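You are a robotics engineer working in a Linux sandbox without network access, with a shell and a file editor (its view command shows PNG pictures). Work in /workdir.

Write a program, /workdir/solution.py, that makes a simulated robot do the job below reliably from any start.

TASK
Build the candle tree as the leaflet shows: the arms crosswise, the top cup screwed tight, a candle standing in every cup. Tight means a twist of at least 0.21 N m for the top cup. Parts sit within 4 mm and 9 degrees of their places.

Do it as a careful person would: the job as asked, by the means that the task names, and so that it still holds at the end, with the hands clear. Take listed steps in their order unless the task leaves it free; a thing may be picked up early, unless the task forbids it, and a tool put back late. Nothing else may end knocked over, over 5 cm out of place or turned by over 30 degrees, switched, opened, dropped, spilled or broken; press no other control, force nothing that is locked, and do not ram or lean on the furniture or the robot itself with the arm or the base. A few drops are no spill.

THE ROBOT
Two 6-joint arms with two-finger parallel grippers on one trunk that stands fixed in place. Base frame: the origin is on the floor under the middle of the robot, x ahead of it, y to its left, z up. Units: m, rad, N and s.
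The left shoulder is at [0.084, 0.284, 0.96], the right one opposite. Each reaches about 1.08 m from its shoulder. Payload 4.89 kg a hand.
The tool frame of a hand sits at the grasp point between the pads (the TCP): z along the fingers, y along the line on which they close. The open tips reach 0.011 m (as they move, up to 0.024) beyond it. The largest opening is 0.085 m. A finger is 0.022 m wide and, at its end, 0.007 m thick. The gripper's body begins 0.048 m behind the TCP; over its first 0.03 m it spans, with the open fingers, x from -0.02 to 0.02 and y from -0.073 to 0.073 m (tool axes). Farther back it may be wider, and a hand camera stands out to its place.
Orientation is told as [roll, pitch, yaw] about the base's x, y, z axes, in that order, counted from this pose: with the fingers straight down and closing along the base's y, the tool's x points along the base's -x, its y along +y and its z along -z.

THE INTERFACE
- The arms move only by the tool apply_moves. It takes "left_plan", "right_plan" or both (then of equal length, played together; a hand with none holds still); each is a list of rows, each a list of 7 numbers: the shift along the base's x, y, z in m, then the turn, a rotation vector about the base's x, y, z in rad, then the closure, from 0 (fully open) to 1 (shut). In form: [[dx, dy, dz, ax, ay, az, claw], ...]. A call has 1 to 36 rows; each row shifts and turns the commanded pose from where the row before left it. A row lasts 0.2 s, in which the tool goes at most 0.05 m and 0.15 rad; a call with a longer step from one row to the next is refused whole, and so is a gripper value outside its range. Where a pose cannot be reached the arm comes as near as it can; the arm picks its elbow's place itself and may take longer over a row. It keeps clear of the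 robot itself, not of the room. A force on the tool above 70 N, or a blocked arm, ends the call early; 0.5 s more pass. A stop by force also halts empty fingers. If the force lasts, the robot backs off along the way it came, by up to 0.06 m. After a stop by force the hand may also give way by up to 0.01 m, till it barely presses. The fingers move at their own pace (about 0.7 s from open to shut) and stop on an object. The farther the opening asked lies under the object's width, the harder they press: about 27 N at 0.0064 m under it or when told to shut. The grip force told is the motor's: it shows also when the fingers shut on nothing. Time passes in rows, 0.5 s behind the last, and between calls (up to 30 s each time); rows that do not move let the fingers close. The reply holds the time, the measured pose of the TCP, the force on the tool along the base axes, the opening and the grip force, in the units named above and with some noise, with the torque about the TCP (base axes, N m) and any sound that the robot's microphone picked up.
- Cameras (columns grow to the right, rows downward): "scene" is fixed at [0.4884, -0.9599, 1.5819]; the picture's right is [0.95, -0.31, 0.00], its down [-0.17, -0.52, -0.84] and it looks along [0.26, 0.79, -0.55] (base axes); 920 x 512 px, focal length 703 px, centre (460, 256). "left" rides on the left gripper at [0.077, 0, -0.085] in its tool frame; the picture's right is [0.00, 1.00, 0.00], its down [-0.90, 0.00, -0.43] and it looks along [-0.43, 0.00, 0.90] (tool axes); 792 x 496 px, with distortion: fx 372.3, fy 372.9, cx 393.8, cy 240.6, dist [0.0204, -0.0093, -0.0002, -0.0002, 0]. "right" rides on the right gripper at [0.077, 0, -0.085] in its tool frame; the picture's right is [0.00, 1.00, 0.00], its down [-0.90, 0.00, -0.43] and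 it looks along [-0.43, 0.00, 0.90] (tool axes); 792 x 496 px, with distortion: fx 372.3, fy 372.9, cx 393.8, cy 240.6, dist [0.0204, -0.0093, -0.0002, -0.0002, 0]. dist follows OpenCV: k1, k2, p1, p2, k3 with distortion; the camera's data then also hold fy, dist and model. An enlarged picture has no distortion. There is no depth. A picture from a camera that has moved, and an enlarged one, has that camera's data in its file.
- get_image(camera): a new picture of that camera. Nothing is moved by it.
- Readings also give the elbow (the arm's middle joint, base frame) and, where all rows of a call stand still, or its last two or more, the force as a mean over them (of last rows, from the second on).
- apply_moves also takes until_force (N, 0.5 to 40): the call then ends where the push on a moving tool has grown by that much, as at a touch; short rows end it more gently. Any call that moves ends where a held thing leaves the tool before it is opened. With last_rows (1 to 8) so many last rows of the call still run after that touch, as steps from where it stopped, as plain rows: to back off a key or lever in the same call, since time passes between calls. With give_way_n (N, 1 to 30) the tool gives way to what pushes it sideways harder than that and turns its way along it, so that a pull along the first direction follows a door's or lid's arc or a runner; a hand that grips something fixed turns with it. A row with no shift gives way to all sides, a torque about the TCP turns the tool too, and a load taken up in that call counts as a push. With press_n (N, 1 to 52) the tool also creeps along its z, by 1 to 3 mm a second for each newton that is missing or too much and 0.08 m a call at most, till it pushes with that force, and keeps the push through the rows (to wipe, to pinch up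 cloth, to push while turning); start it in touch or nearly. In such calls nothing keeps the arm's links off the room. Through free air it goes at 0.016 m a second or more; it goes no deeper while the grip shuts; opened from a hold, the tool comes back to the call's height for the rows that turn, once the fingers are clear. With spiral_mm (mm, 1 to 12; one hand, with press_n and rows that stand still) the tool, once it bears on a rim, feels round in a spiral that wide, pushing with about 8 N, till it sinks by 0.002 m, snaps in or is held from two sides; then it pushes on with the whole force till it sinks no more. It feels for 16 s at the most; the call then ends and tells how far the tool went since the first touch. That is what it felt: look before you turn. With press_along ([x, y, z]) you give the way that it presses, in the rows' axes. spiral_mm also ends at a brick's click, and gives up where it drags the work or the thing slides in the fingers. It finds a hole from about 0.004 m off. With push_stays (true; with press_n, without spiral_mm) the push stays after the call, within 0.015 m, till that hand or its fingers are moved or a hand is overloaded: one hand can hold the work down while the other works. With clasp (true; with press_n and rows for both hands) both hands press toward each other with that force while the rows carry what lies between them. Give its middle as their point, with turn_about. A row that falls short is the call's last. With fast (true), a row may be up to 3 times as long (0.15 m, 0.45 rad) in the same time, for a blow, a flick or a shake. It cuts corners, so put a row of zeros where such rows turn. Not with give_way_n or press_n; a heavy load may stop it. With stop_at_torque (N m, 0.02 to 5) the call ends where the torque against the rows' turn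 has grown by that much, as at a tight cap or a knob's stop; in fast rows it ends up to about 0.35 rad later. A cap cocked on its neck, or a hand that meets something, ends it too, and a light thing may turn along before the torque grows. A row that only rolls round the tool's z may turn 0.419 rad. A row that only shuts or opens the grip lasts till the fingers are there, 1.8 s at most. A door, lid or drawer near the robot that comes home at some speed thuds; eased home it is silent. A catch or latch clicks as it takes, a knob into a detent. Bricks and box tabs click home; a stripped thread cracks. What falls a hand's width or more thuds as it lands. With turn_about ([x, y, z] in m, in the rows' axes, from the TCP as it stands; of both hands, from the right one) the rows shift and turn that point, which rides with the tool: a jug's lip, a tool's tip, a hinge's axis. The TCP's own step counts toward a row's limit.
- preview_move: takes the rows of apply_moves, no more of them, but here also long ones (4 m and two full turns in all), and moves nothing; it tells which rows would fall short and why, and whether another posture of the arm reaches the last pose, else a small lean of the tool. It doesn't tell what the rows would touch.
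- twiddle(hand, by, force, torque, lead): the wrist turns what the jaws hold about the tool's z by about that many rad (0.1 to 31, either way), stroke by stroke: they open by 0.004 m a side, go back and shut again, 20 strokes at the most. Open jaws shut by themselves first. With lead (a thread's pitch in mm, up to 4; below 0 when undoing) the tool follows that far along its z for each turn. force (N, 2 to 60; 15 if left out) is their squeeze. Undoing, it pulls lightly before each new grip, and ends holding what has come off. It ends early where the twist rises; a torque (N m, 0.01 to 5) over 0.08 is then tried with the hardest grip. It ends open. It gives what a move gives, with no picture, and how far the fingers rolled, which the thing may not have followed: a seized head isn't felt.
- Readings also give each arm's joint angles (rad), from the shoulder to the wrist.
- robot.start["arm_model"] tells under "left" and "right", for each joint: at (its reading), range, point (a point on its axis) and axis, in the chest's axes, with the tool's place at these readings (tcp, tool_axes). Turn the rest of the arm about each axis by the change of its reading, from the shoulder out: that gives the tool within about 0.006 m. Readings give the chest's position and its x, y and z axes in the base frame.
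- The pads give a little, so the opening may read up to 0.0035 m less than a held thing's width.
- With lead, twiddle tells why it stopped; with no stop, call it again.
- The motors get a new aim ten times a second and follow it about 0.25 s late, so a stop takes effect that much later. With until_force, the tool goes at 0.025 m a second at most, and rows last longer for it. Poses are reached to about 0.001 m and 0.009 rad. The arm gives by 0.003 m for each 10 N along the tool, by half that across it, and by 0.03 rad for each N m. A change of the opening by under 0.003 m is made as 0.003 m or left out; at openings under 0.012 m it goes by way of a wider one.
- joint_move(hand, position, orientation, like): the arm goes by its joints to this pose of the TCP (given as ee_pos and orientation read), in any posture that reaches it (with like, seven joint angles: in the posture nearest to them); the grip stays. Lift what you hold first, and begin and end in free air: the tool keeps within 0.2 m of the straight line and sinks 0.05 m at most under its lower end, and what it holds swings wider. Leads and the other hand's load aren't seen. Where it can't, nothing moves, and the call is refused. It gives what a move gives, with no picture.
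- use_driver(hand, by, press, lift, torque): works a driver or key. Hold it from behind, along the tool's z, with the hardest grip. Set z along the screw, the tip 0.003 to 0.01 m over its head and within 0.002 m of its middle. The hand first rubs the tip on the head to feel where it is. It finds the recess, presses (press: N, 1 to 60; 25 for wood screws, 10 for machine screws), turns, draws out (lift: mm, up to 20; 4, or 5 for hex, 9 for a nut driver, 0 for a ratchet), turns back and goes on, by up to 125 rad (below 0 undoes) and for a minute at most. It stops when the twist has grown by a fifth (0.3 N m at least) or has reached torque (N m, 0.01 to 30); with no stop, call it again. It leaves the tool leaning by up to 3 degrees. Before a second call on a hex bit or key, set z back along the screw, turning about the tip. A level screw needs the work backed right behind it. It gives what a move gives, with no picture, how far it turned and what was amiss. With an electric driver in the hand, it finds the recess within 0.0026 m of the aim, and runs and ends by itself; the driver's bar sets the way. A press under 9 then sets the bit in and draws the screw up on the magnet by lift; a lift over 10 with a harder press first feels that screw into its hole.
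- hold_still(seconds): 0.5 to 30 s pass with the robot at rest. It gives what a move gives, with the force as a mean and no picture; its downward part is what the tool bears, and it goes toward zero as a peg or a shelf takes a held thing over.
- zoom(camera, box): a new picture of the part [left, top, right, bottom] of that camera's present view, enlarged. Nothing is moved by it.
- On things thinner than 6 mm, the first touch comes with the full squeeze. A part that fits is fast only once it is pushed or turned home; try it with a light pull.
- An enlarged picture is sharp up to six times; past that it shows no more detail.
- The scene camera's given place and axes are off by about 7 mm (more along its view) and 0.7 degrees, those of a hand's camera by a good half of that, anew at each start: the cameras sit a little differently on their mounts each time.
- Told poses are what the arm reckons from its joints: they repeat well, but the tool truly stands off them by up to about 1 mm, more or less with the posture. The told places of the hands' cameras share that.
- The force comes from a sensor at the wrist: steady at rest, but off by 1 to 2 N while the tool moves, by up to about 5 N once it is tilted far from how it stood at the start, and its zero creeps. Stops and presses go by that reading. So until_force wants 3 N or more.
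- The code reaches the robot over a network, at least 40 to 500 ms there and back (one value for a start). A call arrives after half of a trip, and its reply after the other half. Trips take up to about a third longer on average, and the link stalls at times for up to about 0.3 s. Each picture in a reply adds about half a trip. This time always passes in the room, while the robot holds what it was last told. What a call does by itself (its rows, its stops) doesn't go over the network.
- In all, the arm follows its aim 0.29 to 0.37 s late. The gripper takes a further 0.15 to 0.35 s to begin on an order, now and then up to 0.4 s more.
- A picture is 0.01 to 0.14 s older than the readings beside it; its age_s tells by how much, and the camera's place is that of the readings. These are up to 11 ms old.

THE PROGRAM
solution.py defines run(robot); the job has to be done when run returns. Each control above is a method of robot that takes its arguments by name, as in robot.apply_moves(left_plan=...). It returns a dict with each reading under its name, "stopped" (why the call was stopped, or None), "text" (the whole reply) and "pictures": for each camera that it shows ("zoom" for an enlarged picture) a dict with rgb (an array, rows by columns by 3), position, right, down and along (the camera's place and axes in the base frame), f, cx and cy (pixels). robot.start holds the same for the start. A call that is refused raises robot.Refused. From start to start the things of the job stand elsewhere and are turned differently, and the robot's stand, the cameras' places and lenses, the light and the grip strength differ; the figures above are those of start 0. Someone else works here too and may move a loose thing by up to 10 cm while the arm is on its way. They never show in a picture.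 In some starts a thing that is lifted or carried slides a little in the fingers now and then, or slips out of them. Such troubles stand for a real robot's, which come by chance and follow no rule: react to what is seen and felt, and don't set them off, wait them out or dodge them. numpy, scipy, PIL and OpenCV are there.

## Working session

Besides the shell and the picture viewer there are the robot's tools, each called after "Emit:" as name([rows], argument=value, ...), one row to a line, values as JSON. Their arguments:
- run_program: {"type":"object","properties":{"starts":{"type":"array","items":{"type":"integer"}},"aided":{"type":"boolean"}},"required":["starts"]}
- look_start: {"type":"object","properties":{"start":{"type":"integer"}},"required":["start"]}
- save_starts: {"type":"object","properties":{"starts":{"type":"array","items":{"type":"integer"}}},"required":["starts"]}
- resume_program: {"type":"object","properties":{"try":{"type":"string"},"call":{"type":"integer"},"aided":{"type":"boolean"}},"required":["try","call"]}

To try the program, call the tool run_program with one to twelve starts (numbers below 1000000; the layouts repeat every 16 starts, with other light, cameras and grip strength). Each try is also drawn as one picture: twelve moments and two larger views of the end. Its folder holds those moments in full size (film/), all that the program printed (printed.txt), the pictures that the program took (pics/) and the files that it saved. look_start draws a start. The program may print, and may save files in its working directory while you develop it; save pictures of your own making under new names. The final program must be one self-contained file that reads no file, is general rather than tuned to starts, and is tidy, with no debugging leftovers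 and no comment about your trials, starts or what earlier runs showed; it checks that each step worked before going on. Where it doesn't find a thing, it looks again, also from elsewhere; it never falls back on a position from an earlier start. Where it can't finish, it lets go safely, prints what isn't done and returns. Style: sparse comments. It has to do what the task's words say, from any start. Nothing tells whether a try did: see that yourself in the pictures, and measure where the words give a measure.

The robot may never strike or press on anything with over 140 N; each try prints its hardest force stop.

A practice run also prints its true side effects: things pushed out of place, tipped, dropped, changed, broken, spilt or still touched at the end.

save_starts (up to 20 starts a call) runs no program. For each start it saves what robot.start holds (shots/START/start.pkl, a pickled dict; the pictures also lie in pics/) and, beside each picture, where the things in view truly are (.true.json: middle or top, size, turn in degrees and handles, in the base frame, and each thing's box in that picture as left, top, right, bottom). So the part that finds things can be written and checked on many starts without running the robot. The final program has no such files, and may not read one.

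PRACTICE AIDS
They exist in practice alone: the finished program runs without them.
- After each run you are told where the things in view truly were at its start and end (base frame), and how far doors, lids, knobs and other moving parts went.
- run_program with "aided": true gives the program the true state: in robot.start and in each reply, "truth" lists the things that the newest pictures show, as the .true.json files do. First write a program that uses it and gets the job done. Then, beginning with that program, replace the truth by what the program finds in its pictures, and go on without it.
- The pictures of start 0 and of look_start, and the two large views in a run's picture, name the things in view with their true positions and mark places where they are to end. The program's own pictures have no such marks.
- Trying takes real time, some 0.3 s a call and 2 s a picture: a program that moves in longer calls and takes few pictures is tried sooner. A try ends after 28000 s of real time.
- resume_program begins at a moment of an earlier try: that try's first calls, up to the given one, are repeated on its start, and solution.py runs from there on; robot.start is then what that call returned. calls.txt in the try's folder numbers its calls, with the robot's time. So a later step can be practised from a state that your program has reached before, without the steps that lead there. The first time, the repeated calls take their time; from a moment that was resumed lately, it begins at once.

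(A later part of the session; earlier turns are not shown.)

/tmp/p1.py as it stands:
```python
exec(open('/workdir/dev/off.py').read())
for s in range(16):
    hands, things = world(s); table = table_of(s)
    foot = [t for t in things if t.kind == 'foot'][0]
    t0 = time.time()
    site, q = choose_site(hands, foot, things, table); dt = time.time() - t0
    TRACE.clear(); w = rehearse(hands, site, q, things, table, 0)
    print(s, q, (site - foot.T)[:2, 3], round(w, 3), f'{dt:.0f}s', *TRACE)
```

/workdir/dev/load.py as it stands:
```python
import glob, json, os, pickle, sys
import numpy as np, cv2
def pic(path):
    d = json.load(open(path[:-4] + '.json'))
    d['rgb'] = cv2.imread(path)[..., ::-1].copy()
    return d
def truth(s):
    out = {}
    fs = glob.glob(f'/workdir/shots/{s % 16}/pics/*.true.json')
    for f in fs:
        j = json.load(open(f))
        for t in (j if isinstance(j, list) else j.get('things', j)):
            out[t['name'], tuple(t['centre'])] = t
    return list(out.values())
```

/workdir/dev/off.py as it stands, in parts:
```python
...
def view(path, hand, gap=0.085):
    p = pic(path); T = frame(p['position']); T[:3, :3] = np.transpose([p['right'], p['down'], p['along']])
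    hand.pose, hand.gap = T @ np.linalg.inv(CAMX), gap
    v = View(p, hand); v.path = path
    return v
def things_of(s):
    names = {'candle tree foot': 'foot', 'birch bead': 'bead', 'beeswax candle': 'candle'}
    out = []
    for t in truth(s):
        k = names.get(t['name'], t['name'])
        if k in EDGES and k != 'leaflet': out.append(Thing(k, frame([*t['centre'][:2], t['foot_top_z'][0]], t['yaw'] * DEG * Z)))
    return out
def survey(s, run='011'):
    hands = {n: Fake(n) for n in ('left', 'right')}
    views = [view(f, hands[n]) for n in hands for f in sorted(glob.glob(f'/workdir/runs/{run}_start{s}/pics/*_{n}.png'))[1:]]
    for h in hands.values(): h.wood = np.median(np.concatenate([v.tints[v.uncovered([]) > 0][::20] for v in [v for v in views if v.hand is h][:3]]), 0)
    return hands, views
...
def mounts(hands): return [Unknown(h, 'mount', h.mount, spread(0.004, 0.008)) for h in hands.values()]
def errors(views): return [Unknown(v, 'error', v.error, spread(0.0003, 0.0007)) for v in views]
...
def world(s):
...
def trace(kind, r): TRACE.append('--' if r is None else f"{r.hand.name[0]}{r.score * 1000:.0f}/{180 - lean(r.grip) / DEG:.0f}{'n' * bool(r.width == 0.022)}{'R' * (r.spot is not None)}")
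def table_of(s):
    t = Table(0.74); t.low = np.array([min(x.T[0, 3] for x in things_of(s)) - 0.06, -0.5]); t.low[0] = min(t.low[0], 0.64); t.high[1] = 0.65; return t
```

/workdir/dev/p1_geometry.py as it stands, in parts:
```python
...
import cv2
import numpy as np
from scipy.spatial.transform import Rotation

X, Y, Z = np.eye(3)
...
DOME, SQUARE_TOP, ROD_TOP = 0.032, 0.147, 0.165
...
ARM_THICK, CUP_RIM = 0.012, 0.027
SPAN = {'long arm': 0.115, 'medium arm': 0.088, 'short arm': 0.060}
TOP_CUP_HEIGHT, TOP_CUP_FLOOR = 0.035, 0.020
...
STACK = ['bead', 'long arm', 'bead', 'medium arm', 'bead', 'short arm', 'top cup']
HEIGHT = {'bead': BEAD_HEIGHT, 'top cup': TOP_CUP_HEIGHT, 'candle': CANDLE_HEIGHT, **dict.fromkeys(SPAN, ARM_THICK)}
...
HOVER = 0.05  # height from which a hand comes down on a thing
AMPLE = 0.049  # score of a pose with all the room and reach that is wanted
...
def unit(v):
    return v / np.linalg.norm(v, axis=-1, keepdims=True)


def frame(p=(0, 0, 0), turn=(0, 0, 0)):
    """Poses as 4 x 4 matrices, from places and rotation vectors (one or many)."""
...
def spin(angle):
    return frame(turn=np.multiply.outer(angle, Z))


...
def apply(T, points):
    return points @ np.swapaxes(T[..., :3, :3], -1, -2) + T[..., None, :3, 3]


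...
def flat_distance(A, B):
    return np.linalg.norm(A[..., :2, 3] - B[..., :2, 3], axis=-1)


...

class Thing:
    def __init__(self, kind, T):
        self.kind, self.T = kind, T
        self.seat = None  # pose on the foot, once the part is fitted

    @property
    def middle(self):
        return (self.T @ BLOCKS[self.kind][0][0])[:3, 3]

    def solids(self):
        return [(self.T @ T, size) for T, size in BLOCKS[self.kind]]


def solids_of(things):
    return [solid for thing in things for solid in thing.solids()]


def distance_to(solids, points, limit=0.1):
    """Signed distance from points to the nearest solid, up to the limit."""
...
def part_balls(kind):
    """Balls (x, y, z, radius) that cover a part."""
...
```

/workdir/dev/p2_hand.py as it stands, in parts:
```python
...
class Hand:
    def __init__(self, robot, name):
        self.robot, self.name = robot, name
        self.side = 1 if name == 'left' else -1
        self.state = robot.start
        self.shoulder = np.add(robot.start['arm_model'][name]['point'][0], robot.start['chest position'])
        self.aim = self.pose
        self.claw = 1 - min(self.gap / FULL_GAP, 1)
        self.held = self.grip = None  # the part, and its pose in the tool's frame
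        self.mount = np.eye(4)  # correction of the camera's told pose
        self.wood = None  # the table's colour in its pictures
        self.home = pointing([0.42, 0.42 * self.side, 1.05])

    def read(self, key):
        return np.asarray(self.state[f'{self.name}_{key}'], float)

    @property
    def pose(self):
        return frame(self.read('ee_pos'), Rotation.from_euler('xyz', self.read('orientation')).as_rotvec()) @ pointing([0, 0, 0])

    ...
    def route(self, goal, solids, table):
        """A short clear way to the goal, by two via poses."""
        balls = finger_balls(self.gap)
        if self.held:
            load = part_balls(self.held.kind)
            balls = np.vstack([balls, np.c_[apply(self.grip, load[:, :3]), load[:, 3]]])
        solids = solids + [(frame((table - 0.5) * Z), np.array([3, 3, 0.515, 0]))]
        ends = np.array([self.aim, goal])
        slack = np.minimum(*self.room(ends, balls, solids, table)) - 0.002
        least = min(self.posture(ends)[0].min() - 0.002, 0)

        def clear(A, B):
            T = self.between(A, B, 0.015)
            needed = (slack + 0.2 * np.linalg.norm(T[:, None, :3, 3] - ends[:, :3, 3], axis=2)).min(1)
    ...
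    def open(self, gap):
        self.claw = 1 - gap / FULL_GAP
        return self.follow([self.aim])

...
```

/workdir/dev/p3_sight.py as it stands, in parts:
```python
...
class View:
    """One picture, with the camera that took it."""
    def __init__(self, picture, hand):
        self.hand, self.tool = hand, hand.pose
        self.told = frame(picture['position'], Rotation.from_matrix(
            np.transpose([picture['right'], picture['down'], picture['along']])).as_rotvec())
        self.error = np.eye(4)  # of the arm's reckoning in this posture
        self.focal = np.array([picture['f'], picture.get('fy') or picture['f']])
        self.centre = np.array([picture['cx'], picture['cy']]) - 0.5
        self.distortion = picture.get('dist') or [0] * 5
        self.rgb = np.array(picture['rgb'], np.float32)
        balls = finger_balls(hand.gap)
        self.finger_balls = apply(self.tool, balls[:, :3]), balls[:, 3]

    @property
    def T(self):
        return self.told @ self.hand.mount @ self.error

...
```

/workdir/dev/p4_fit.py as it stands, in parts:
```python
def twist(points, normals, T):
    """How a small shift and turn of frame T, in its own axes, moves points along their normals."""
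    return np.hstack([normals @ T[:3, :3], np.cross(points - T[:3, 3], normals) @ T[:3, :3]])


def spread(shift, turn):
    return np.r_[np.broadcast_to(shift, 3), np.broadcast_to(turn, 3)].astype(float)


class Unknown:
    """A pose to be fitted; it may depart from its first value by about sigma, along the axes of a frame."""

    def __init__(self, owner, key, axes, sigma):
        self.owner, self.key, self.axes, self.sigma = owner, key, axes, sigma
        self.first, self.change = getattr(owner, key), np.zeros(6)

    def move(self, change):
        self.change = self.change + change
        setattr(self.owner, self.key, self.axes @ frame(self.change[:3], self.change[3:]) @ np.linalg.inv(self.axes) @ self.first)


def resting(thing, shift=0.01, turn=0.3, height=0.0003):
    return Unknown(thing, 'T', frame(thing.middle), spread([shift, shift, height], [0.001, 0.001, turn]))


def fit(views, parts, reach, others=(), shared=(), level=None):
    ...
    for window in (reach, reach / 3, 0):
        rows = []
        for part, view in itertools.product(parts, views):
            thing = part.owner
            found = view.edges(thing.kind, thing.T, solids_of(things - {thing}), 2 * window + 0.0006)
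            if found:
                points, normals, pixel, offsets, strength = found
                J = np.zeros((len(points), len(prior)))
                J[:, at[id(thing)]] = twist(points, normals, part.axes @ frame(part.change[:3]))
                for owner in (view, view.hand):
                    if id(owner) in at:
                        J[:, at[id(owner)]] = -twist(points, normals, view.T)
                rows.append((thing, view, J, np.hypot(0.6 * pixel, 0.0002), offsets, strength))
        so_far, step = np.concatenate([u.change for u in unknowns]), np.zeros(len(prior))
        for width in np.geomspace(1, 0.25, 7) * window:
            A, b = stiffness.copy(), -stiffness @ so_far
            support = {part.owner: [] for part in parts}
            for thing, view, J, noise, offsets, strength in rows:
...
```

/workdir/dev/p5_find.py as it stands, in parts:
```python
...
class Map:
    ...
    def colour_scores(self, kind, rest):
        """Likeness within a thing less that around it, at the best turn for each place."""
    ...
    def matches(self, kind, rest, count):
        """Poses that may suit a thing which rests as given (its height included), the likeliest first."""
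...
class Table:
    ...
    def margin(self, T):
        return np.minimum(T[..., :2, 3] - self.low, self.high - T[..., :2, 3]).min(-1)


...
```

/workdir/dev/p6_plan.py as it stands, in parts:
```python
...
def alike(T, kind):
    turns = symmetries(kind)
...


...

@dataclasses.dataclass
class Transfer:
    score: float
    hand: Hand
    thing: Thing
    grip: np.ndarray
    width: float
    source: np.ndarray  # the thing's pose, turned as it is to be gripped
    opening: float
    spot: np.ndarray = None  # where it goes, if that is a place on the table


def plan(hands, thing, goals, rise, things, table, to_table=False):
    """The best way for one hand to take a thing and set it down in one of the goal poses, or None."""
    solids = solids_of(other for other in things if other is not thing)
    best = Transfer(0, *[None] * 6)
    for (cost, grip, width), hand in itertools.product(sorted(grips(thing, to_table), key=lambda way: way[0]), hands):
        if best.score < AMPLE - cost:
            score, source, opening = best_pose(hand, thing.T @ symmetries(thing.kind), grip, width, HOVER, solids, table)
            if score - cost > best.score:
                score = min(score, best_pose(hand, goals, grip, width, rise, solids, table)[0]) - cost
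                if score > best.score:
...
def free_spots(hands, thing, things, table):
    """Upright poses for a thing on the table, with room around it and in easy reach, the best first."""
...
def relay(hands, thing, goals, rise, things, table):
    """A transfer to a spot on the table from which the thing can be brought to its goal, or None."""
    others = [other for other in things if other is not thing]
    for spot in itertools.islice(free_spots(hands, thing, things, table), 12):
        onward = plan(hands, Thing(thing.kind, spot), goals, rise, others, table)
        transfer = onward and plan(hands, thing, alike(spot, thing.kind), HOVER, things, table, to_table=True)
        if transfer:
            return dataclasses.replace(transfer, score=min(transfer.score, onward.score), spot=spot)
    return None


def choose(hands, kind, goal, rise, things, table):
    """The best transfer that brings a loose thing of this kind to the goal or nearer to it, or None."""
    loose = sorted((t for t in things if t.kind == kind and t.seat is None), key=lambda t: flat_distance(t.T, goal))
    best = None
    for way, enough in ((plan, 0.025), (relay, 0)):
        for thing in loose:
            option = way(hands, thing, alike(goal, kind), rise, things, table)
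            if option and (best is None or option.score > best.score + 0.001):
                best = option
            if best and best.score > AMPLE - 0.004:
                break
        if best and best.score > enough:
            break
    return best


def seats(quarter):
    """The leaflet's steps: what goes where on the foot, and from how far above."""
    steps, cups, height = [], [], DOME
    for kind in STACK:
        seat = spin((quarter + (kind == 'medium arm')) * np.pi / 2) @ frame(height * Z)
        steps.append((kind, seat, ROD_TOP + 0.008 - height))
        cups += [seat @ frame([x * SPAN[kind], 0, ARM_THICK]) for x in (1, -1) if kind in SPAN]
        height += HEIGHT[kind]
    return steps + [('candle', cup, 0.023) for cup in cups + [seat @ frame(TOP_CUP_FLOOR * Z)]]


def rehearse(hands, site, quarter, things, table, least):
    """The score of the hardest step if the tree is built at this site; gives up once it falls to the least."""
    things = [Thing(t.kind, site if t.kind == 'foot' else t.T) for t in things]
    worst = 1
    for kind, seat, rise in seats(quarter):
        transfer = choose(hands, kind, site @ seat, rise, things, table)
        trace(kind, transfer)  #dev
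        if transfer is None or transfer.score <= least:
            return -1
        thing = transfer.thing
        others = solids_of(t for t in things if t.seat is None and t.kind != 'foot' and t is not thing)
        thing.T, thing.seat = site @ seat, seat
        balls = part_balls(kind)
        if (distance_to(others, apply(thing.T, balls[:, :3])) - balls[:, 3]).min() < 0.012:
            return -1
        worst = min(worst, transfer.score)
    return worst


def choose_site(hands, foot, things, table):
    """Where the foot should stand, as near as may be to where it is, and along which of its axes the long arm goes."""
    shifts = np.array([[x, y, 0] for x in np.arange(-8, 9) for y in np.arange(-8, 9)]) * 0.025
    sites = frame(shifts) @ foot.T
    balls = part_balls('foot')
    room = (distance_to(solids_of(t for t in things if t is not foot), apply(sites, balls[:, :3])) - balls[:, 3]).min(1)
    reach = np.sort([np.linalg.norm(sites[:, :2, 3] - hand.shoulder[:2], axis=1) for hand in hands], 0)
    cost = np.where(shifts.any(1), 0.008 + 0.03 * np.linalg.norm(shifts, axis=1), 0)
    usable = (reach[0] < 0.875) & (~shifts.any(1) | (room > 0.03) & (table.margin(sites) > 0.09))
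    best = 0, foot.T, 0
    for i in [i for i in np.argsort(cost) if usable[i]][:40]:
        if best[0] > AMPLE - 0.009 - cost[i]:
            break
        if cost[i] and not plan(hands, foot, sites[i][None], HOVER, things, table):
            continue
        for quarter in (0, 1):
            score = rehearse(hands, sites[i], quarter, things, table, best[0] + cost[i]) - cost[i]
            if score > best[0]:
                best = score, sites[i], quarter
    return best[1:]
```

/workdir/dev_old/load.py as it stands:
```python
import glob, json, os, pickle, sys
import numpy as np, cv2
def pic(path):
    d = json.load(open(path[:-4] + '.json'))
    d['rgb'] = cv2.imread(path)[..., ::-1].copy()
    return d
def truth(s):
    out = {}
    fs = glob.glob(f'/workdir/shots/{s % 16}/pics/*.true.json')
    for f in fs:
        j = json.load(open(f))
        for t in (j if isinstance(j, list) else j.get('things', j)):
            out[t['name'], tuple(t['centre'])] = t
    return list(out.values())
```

```bash
cd /workdir; python - <<'EOF'
def sub(path, pairs):
    s = open(path).read()
    for a, b in pairs:
        assert s.count(a) >= 1, (path, a)
        s = s.replace(a, b)
    open(path, 'w').write(s)
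sub('dev/p1_geometry.py', [
('''class Thing:
    def __init__(self, kind, T):
        self.kind, self.T = kind, T
        self.seat = None  # pose on the foot, once the part is fitted

''', '''class Thing:
    """A part at a place in the frame of its base: another part, a hand, or the room (None)."""

    def __init__(self, kind, place):
        self.kind, self.place, self.base = kind, place, None

    @property
    def T(self):
        return self.base.T @ self.place if self.base else self.place

    def put(self, T, base=None):
        self.base, self.place = base, inv(base.T) @ T if base else T

'''),
('import numpy as np\n', 'import numpy as np\nfrom numpy.linalg import inv, norm\n'),
])
sub('dev/p2_hand.py', [
('self.held = self.grip = None  # the part, and its pose in the tool\'s frame', 'self.held = self.width = None  # the part in the fingers, and the gap that it leaves'),
('self.aim = self.pose', 'self.aim = self.T'), ('def pose(self)', 'def T(self)'),
('apply(self.grip, load', 'apply(self.held.place, load'),
('        self.wood = None', "        self.camera = inv(self.T) @ View(robot.start['pictures'][name], self).T\n        self.wood = None"),
])
sub('dev/p3_sight.py', [('hand, hand.pose', 'hand, hand.T')])
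sub('dev/p4_fit.py', [
('''    def __init__(self, owner, key, axes, sigma):
        self.owner, self.key, self.axes, self.sigma = owner, key, axes, sigma
        self.first, self.change = getattr(owner, key), np.zeros(6)
''', '''    def __init__(self, owner, key, axes, sigma):
        self.owner, self.key, self.axes, self.sigma = owner, key, axes, sigma
        self.first, self.change = getattr(owner, key), np.zeros(6)
        self.local = self.first @ inv(owner.T) @ axes if key == 'place' else axes
'''),
('self.axes @ frame(self.change[:3], self.change[3:]) @ np.linalg.inv(self.axes) @ self.first', 'self.local @ frame(self.change[:3], self.change[3:]) @ inv(self.local) @ self.first'),
('''def resting(thing, shift=0.01, turn=0.3, height=0.0003):
    return Unknown(thing, 'T', frame(thing.middle), spread([shift, shift, height], [0.001, 0.001, turn]))''',
'''def resting(thing, shift=0.01, turn=0.3, height=0.0003, tilt=0.001):
    return Unknown(thing, 'place', frame(thing.middle), spread([shift, shift, height], [tilt, tilt, turn]))'''),
('''                J[:, at[id(thing)]] = twist(points, normals, part.axes @ frame(part.change[:3]))
''', '''                for carrier in parts:
                    if carries(carrier.owner, thing):
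                        J[:, at[id(carrier.owner)]] = twist(points, normals, carrier.axes @ frame(carrier.change[:3]))
'''),
])
sub('dev/p1_geometry.py', [('def solids_of(things):', '''def carries(base, thing):
    return thing is base or isinstance(thing.base, Thing) and carries(base, thing.base)


def solids_of(things):''')])
sub('dev/p6_plan.py', [
("t.seat is None", "t.base is None"),
('''def seats(quarter):
    """The leaflet's steps: what goes where on the foot, and from how far above."""
    steps, cups, height = [], [], DOME
    for kind in STACK:
        seat = spin((quarter + (kind == 'medium arm')) * np.pi / 2) @ frame(height * Z)
        steps.append((kind, seat, ROD_TOP + 0.008 - height))
        cups += [seat @ frame([x * SPAN[kind], 0, ARM_THICK]) for x in (1, -1) if kind in SPAN]
        height += HEIGHT[kind]
    return steps + [('candle', cup, 0.023) for cup in cups + [seat @ frame(TOP_CUP_FLOOR * Z)]]
''', '''@dataclasses.dataclass
class Step:
    kind: str
    on: str
    place: np.ndarray
    rise: float  # how far above its place the part is clear of rod or cup


def leaflet_steps(quarter):
    steps, height = [], DOME
    for kind in STACK:
        place = spin((quarter + (kind == 'medium arm')) * np.pi / 2) @ frame(height * Z)
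        steps.append(Step(kind, 'foot', place, ROD_TOP + 0.008 - height))
        height += HEIGHT[kind]
    steps += [Step('candle', arm, frame([x, 0, ARM_THICK]), 0.023) for arm, span in SPAN.items() for x in (span, -span)]
    return steps + [Step('candle', 'top cup', frame(TOP_CUP_FLOOR * Z), 0.023)]


def first(kind, things):
    return next((thing for thing in things if thing.kind == kind), None)
'''),
('''    for kind, seat, rise in seats(quarter):
        transfer = choose(hands, kind, site @ seat, rise, things, table)
        trace(kind, transfer)  #dev
''', '''    for step in leaflet_steps(quarter):
        base = first(step.on, things)
        transfer = choose(hands, step.kind, base.T @ step.place, step.rise, things, table)
        trace(step.kind, transfer)  #dev
'''),
('''        thing.T, thing.seat = site @ seat, seat
        balls = part_balls(kind)''', '''        thing.put(base.T @ step.place, base)
        balls = part_balls(step.kind)'''),
("plan(hands, foot, sites[i][None], HOVER", "plan(hands, foot, alike(sites[i], 'foot'), HOVER"),
])
import glob
for f in glob.glob('dev/p[1-6]*.py'):
    s = open(f).read().replace('np.linalg.inv(', 'inv(').replace('np.linalg.norm(', 'norm(')
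    open(f, 'w').write(s)
sub('dev/off.py', [('hand.pose, hand.gap = T', 'hand.T, hand.gap = T'), ('t.T = T\n', 't.place = T\n')])
EOF
python /tmp/p1.py
```

```text
Traceback (most recent call last):
  File "/tmp/p1.py", line 3, in <module>
    hands, things = world(s); table = table_of(s)
                    ~~~~~^^^
  File "<string>", line 61, in world
  File "p2_hand", line 41, in __init__
  File "p3_sight", line 89, in __init__
ValueError: The truth value of an array with more than one element is ambiguous. Use a.any() or a.all()
```

```bash
cd /workdir; python - <<'EOF'
import pickle
s = pickle.load(open('shots/0/start.pkl','rb'))
print({k: (type(v).__name__, v if k!='rgb' else v.shape) for k, v in s['pictures']['left'].items()})
print(s.keys())
EOF
sed -i "s/self.distortion = picture.get('dist') or \[0\] \* 5/self.distortion = picture.get('dist', np.zeros(5))/; s/picture.get('fy') or picture\['f'\]/picture.get('fy', picture['f'])/" dev/p3_sight.py; python /tmp/p1.py
```

```text
{'position': ('ndarray', array([0.5989, 0.3932, 1.1524])), 'right': ('ndarray', array([1.1e-03, 1.0e+00, 4.0e-04])), 'down': ('ndarray', array([ 0.9024, -0.0011,  0.4309])), 'along': ('ndarray', array([ 0.4309, -0.    , -0.9024])), 'f': ('float', 372.3), 'cx': ('float', 393.8), 'cy': ('float', 240.6), 'fy': ('float', 372.9), 'dist': ('ndarray', array([ 0.0204, -0.0093, -0.0002, -0.0002,  0.    ])), 'model': ('str', 'radial'), 'age_s': ('float', 0.024), 'rgb': ('ndarray', (496, 792, 3))}
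dict_keys(['stopped', 'text', 'time', 'left_ee_pos', 'left_orientation', 'left_force', 'left_ft_torque', 'left_finger_gap', 'left_grip_force', 'left_joint angles', 'left_elbow', 'right_ee_pos', 'right_orientation', 'right_force', 'right_ft_torque', 'right_finger_gap', 'right_grip_force', 'right_joint angles', 'right_elbow', 'chest position', 'chest axes', 'pictures', 'arm_model'])
0 0 [0. 0.] 0.041 1s l41/42 l42/30 l43/36 l45/12 l45/24 l50/0 r46/12R r47/12 r50/0 r47/12 r50/0 r47/12 r50/0 r50/0
1 1 [0. 0.] 0.042 4s l42/42 l42/30 l43/36 l46/12 l50/0 l49/0 l50/0 r50/0 l47/12 l45/24 r44/12 l45/24 l44/30 r44/30
2 0 [-0.025  0.025] 0.042 2s l42/42 l42/30 l43/36 l46/12 l50/0 l47/12 r45/12R r45/24 l48/12 l47/12 r47/12 l45/24 r44/30 l44/30
3 0 [0. 0.] 0.042 1s l42/42 l42/30 l43/36 l46/12 l46/12 l49/0 l50/0 l47/12 r50/0 r50/0 r45/24 r45/24 r50/0 r48/12
4 0 [0. 0.] 0.041 2s l41/42 r43/30 r43/36 l45/12 l47/12 l50/0 l50/0 l48/12 r50/0 l45/24 r47/12 l44/30 r48/12 r45/24
5 0 [0. 0.] 0.042 2s l42/42 l42/30 l43/36 l46/12 l50/0 l49/0 l42/0 l47/12 r50/0 r47/12 r48/0 r47/12 r50/0 r50/0
6 1 [0. 0.] 0.042 3s l42/42 l43/30 l42/30 l46/12 l48/12 l48/0 r47/12R r49/0 r43/30 l44/30 r50/0 r47/12 r45/24 r48/12
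7 0 [0.    0.025] 0.041 3s l42/42 l42/30 l43/36 l46/12 r41/36 l49/0 l50/0 l47/12 l45/24 l44/30 r45/24 r45/24 l42/42 r43/36
8 0 [-0.05   0.025] 0.042 2s l42/42 r43/30 l43/36 l45/12 l49/0 l49/0 l50/0 r47/12 r49/0 l45/24 r50/0 r47/12 r50/0 r48/12
9 0 [0. 0.] 0.038 2s l42/42 l38/0n l43/36 l46/12 l50/0 l49/0 r50/0 l48/0 r49/0 r50/0 r47/12 l48/12 r50/0 r50/0
10 1 [-0.05  -0.025] 0.042 3s l42/42 r43/30 l42/30 l46/0R l47/12 l47/12 r48/0 r47/12 r50/0 r45/24 r50/0 r47/12 r50/0 r48/12
11 0 [0. 0.] 0.042 3s l42/42 r43/30 l43/36 l46/12 l50/0 l49/0 r50/0 l44/24 r50/0 r50/0 r47/12 r47/12 r50/0 r50/0
12 0 [0. 0.] -1 0s l42/42 l44/30 l43/36 l44/0R l47/12 l46/12 --
13 0 [0. 0.] 0.042 2s l42/42 l42/30 r42/30 l46/12 l50/0 l49/0 r50/0 r50/0 r50/0 r50/0 r50/0 r50/0 r50/0 r50/0
14 0 [0. 0.] 0.042 2s l42/42 r43/30 l42/30 l46/12 l50/0 l49/0 r45/12R l48/12 r50/0 r50/0 r50/0 r47/12 r50/0 r50/0
15 0 [0. 0.] 0.041 2s l41/42 l43/30 l43/36 l46/0 l50/0 l49/0 r50/0R l47/12 r47/12 r50/0 r42/36 r45/24 r48/12 r45/24
```

```bash
cd /workdir; cat > /tmp/p2.py <<'EOF'
exec(open('/workdir/dev/off.py').read())
hands, things = world(12); table = table_of(12)
foot = first('foot', things)
print([(t.kind, t.T[:2,3].round(2)) for t in things if t.kind in ('rack','candle')], table.low)
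shifts = np.array([[x, y, 0] for x in np.arange(-8, 9) for y in np.arange(-8, 9)]) * 0.025
sites = frame(shifts) @ foot.T
balls = part_balls('foot')
room = (distance_to(solids_of(t for t in things if t is not foot), apply(sites, balls[:, :3])) - balls[:, 3]).min(1)
reach = np.sort([norm(sites[:, :2, 3] - hand.shoulder[:2], axis=1) for hand in hands], 0)
print((room.reshape(17,17)*1000).astype(int)[:10]); print((reach[0].reshape(17,17)*1000).astype(int)[:10])
EOF
python /tmp/p2.py
```

```text
[('candle', array([ 0.8 , -0.14])), ('candle', array([ 0.8 , -0.19])), ('candle', array([ 0.8 , -0.25])), ('candle', array([ 0.8, -0.3])), ('candle', array([ 0.86, -0.16])), ('candle', array([ 0.86, -0.22])), ('candle', array([ 0.86, -0.28])), ('rack', array([ 0.83, -0.22]))] [ 0.64 -0.5 ]
[[ 15  15  15  15  19  32  45  28  14   7   4   9  14  -9 -16 -16 -16]
 [ -9  -9  -9  -9  -3  10  31  11  -5 -16 -16 -11   2 -15 -15 -14 -15]
 [-22 -22 -22 -22 -20  -3  18  -2 -16 -16 -16 -16 -11 -11 -16 -19 -18]
 [-22 -22 -22 -22 -22 -10  14  -8 -16 -16 -11 -16 -16   1 -15 -16 -16]
 [-22 -22 -22 -22 -22 -10  14  -5 -18 -20 -17 -14 -16   8   3  -2  -2]
 [-22 -22 -22 -22 -22 -10  14   5 -15 -19 -16 -16  -4  16  19   0 -13]
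 [-22 -22 -22 -22 -22 -10  14  19   5  -4  -7  -1  12  27   6 -12 -14]
 [-22 -22 -22 -22 -22 -10  14  39  25  20  16  22  19   4  -1 -18 -21]
 [-22 -22 -22 -22 -21  -7  15  39  49  43  41  23   3 -15 -16 -21 -17]
 [-22 -22 -22 -22 -13   3  20  44  68  64  40  15  -9 -16 -17 -19 -18]]
[[679 689 699 709 721 733 746 759 751 738 725 714 703 692 683 674 666]
 [703 712 721 732 743 755 767 780 772 759 747 736 725 715 706 698 690]
 [726 735 744 755 765 777 789 801 794 781 770 759 748 739 730 721 714]
 [750 758 768 777 788 799 811 823 815 803 792 781 771 762 753 745 738]
 [774 782 791 800 810 821 833 845 837 826 814 804 794 785 777 769 762]
 [798 805 814 823 833 844 855 866 859 848 837 827 818 809 801 793 786]
 [821 829 837 846 856 866 877 889 881 870 860 850 841 832 824 817 811]
 [845 853 861 870 879 889 900 911 904 893 883 873 864 856 848 841 835]
 [869 877 885 893 902 912 922 933 926 916 906 896 888 880 872 865 859]
 [893 901 908 916 925 935 945 955 949 939 929 920 911 903 896 889 883]]
```

```bash
cd /workdir; python - <<'EOF'
s = open('dev/p6_plan.py').read()
a = s.index('def rehearse(')
s = s[:a] + '''def clearance(kind, T, things):
    balls = part_balls(kind)
    return (distance_to(solids_of(things), apply(T, balls[:, :3])) - balls[:, 3]).min(-1)


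def in_the_way(site, things):
    return [t for t in things if t.kind in STACK and t.base is None and clearance('foot', site, [t]) < 0.02]


def set_aside(hands, thing, site, things, table):
    """A transfer that takes a thing away from where the foot is to go, or None."""
    return relay(hands, thing, None, 0, things + [Thing('foot', site)], table)


def rehearse(hands, site, quarter, things, table, least):
    """The score of the hardest step if the tree is built at this site; gives up once it falls to the least."""
    things = [Thing(t.kind, t.T) for t in things]
    foot, worst = first('foot', things), 1
    if flat_distance(site, foot.T) > 0.01:
        for thing in in_the_way(site, things):
            transfer = set_aside(hands, thing, site, things, table)
            if transfer is None:
                return -1
            thing.put(transfer.spot)
        if not plan(hands, foot, alike(site, 'foot'), HOVER, things, table):
            return -1
        foot.put(site)
    for step in leaflet_steps(quarter):
        base = first(step.on, things)
        goal = base.T @ step.place
        transfer = choose(hands, step.kind, goal, step.rise, things, table)
        trace(step.kind, transfer)  #dev
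        if transfer is None or transfer.score <= least:
            return -1
        transfer.thing.put(goal, base)
        if clearance(step.kind, goal, [t for t in things if not carries(foot, t)]) < 0.012:
            return -1
        worst = min(worst, transfer.score)
    return worst


def choose_site(hands, foot, things, table):
    """Where the foot should stand, as near as may be to where it is, and along which of its axes the long arm goes."""
    shifts = np.array([[x, y, 0] for x in np.arange(-8, 9) for y in np.arange(-8, 9)]) * 0.025
    sites, moved = frame(shifts) @ foot.T, shifts.any(1)
    cost = moved * (0.008 + 0.03 * norm(shifts, axis=1) + [0.003 * len(in_the_way(site, things)) for site in sites])
    reach = np.min([norm(sites[:, :2, 3] - hand.shoulder[:2], axis=1) for hand in hands], 0)
    room = clearance('foot', sites, [t for t in things if t.kind not in ('foot', *STACK)])
    usable = (reach < 0.875) & (~moved | (room > 0.03) & (table.margin(sites) > 0.09))
    best = 0, foot.T, 0
    for i, quarter in itertools.product([i for i in np.argsort(cost) if usable[i]][:40], (0, 1)):
        if best[0] > AMPLE - 0.009 - cost[i]:
            break
        score = rehearse(hands, sites[i], quarter, things, table, best[0] + cost[i]) - cost[i]
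        if score > best[0]:
            best = score, sites[i], quarter
    return best[1:]
'''
s = s.replace('''    """A transfer to a spot on the table from which the thing can be brought to its goal, or None."""
    others = [other for other in things if other is not thing]
    for spot in itertools.islice(free_spots(hands, thing, things, table), 12):
        onward = plan(hands, Thing(thing.kind, spot), goals, rise, others, table)
        transfer = onward and plan(hands, thing, alike(spot, thing.kind), HOVER, things, table, to_table=True)
        if transfer:
            return dataclasses.replace(transfer, score=min(transfer.score, onward.score), spot=spot)
''', '''    """A transfer to a spot on the table from which the thing can be brought to its goal (if it has one), or None."""
    others = [other for other in things if other is not thing]
    for spot in itertools.islice(free_spots(hands, thing, things, table), 12):
        transfer = plan(hands, thing, alike(spot, thing.kind), HOVER, things, table, to_table=True)
        onward = transfer if goals is None else transfer and plan(hands, Thing(thing.kind, spot), goals, rise, others, table)
        if onward:
            return dataclasses.replace(transfer, score=min(transfer.score, onward.score), spot=spot)
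''')
open('dev/p6_plan.py', 'w').write(s)
EOF
sed -i "s/print(s, q, (site - foot.T)\[:2, 3\]/print(s, q, len(in_the_way(site, things)), (site - foot.T)[:2, 3]/" /tmp/p1.py; python /tmp/p1.py
```

```text
0 0 0 [0. 0.] 0.041 1s l41/42 l42/30 l43/36 l45/12 l45/24 l50/0 r46/12R r47/12 r50/0 r47/12 r50/0 r47/12 r50/0 r50/0
1 1 0 [0. 0.] 0.042 4s l42/42 l42/30 l43/36 l46/12 l50/0 l49/0 l50/0 r50/0 l47/12 l45/24 r44/12 l45/24 l44/30 r44/30
2 0 0 [-0.025  0.025] 0.042 2s l42/42 l42/30 l43/36 l46/12 l50/0 l47/12 r45/12R r45/24 l48/12 l47/12 r47/12 l45/24 r44/30 l44/30
3 0 0 [0. 0.] 0.042 1s l42/42 l42/30 l43/36 l46/12 l46/12 l49/0 l50/0 l47/12 r50/0 r50/0 r45/24 r45/24 r50/0 r48/12
4 0 0 [0. 0.] 0.041 2s l41/42 r43/30 r43/36 l45/12 l47/12 l50/0 l50/0 l48/12 r50/0 l45/24 r47/12 l44/30 r48/12 r45/24
5 0 0 [0. 0.] 0.042 1s l42/42 l42/30 l43/36 l46/12 l50/0 l49/0 l42/0 l47/12 r50/0 r47/12 r48/0 r47/12 r50/0 r50/0
6 1 0 [0. 0.] 0.042 4s l42/42 l43/30 l42/30 l46/12 l48/12 l48/0 r47/12R r49/0 r43/30 l44/30 r50/0 r47/12 r45/24 r48/12
7 0 0 [0.    0.025] 0.041 2s l42/42 l42/30 l43/36 l46/12 r41/36 l49/0 l50/0 l47/12 l45/24 l44/30 r45/24 r45/24 l42/42 r43/36
8 0 0 [-0.05   0.025] 0.042 1s l42/42 r43/30 l43/36 l45/12 l49/0 l49/0 l50/0 r47/12 r49/0 l45/24 r50/0 r47/12 r50/0 r48/12
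9 0 0 [0. 0.] 0.038 2s l42/42 l38/0n l43/36 l46/12 l50/0 l49/0 r50/0 l48/0 r49/0 r50/0 r47/12 l48/12 r50/0 r50/0
10 1 0 [-0.05  -0.025] 0.042 3s l42/42 r43/30 l42/30 l46/0R l47/12 l47/12 r48/0 r47/12 r50/0 r45/24 r50/0 r47/12 r50/0 r48/12
11 0 0 [0. 0.] 0.042 2s l42/42 r43/30 l43/36 l46/12 l50/0 l49/0 r50/0 l44/24 r50/0 r50/0 r47/12 r47/12 r50/0 r50/0
12 0 0 [-0.05   0.125] 0.041 7s l41/42 l44/30 l42/30 l45/12 l45/24 l46/12 r47/12R l42/12 r47/12 l45/24 r47/12 l44/30 r45/24 r44/30
13 0 0 [0. 0.] 0.042 2s l42/42 l42/30 r42/30 l46/12 l50/0 l49/0 r50/0 r50/0 r50/0 r50/0 r50/0 r50/0 r50/0 r50/0
14 0 0 [0. 0.] 0.042 2s l42/42 r43/30 l42/30 l46/12 l50/0 l49/0 r45/12R l48/12 r50/0 r50/0 r50/0 r47/12 r50/0 r50/0
15 0 0 [0. 0.] 0.041 2s l41/42 l43/30 l43/36 l46/0 l50/0 l49/0 r50/0R l47/12 r47/12 r50/0 r42/36 r45/24 r48/12 r45/24
```

```bash
cd /workdir; cat > /tmp/p3.py <<'EOF'
exec(open('/workdir/dev/off.py').read())
def note(*a): pass
for s in range(12):
    hands, views = survey(s); true = first('foot', things_of(s))
    high = [v for h in hands.values() for v in [v for v in views if v.hand is h][:4 if h.name == 'left' else 3]]
    t0 = time.time()
    plan_ = Map(high, [], 0.005)
    heights = np.arange(0.6, 0.9, 0.01)
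    sc = [plan_.colour_scores('foot', frame(h * Z))[0].max() for h in heights]
    h = heights[np.argmax(sc)]
    foot = Thing('foot', next(plan_.matches('foot', frame(h * Z), 1)))
    e0 = (foot.T - true.T)[:3, 3] * 1000
    q = fit(high, [resting(foot, turn=0.001, height=0.02)], 0.015, shared=mounts(hands))
    e1 = (foot.T - true.T)[:3, 3] * 1000
    for hh in hands.values(): hh.mount = np.eye(4)
    q2 = fit(views, [resting(foot, turn=0.001, height=0.01)], 0.012, shared=mounts(hands))
    e2 = (foot.T - true.T)[:3, 3] * 1000
    q3 = fit(views, [resting(foot, turn=0.001, height=0.01)], 0.003, shared=mounts(hands) + errors(views))
    e3 = (foot.T - true.T)[:3, 3] * 1000
    print(s, round(h, 2), round(max(sc), 2), e0.round(1), round(q[0], 2), e1.round(1), round(q2[0], 2), e2.round(1), round(q3[0], 2), e3.round(1), f'{time.time() - t0:.0f}s')
EOF
python /tmp/p3.py
```

```text
0 0.73 0.91 [  5.  -5. -10.] 0.78 [-0.6 -0.3  1.4] 0.7 [ 0.1 -0.8 -2.1] 0.77 [ 0.2 -0.7 -1.4] 1s
1 0.74 0.95 [-14.   2.   0.] 0.72 [-1.2  0.8  0.2] 0.69 [0.6 0.4 0.4] 0.72 [0.6 0.6 0. ] 1s
2 0.73 0.91 [  3.  -3. -10.] 0.74 [-0.5 -0.8  0.2] 0.69 [ 0.3 -0.4 -1.3] 0.72 [ 0.1 -0.4 -0.9] 1s
3 0.73 0.93 [ -7.   2. -10.] 0.75 [-1.  -0.1  1.2] 0.66 [0.4 0.2 1.1] 0.73 [0.4 0.3 1.2] 1s
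4 0.74 0.94 [-4. -6.  0.] 0.76 [-1.2  0.1  0.6] 0.74 [ 1.1 -0.4 -2.3] 0.76 [ 1.  -0.7 -1.5] 1s
5 0.74 0.88 [-5.  1.  0.] 0.73 [-2.7 -1.7  1.2] 0.67 [ 0.5 -1.   0.2] 0.7 [ 0.3 -1.   0.3] 1s
6 0.74 0.95 [-8. -3.  0.] 0.79 [-0.5  0.   0.3] 0.73 [ 0.7 -0.3 -1.6] 0.78 [ 0.6 -0.8 -0.9] 1s
7 0.73 0.96 [ -8.  -1. -10.] 0.79 [ 0.2 -0.1 -0.2] 0.76 [ 0.6 -0.4 -0.7] 0.78 [ 0.4 -0.5 -0.5] 1s
8 0.73 0.95 [ -1.  -1. -10.] 0.74 [0.3 3.1 1.2] 0.7 [0.1 0.9 0.1] 0.72 [ 0.   0.8 -0.2] 1s
9 0.74 0.9 [-11.   0.   0.] 0.79 [ 0.7 -0.8 -1.2] 0.75 [-0.2  0.3 -1.9] 0.79 [-0.1 -0.1 -1.3] 1s
10 0.73 0.96 [ -2.  -5. -10.] 0.72 [-1.7 -0.5  0.4] 0.68 [-0.4 -2.  -1.5] 0.71 [-0.5 -2.  -0.8] 1s
11 0.73 0.93 [  7.   2. -10.] 0.72 [-1.   1.8  0.8] 0.7 [-0.3 -0.1 -0.3] 0.71 [-0.3 -0.2 -0.3] 1s
```

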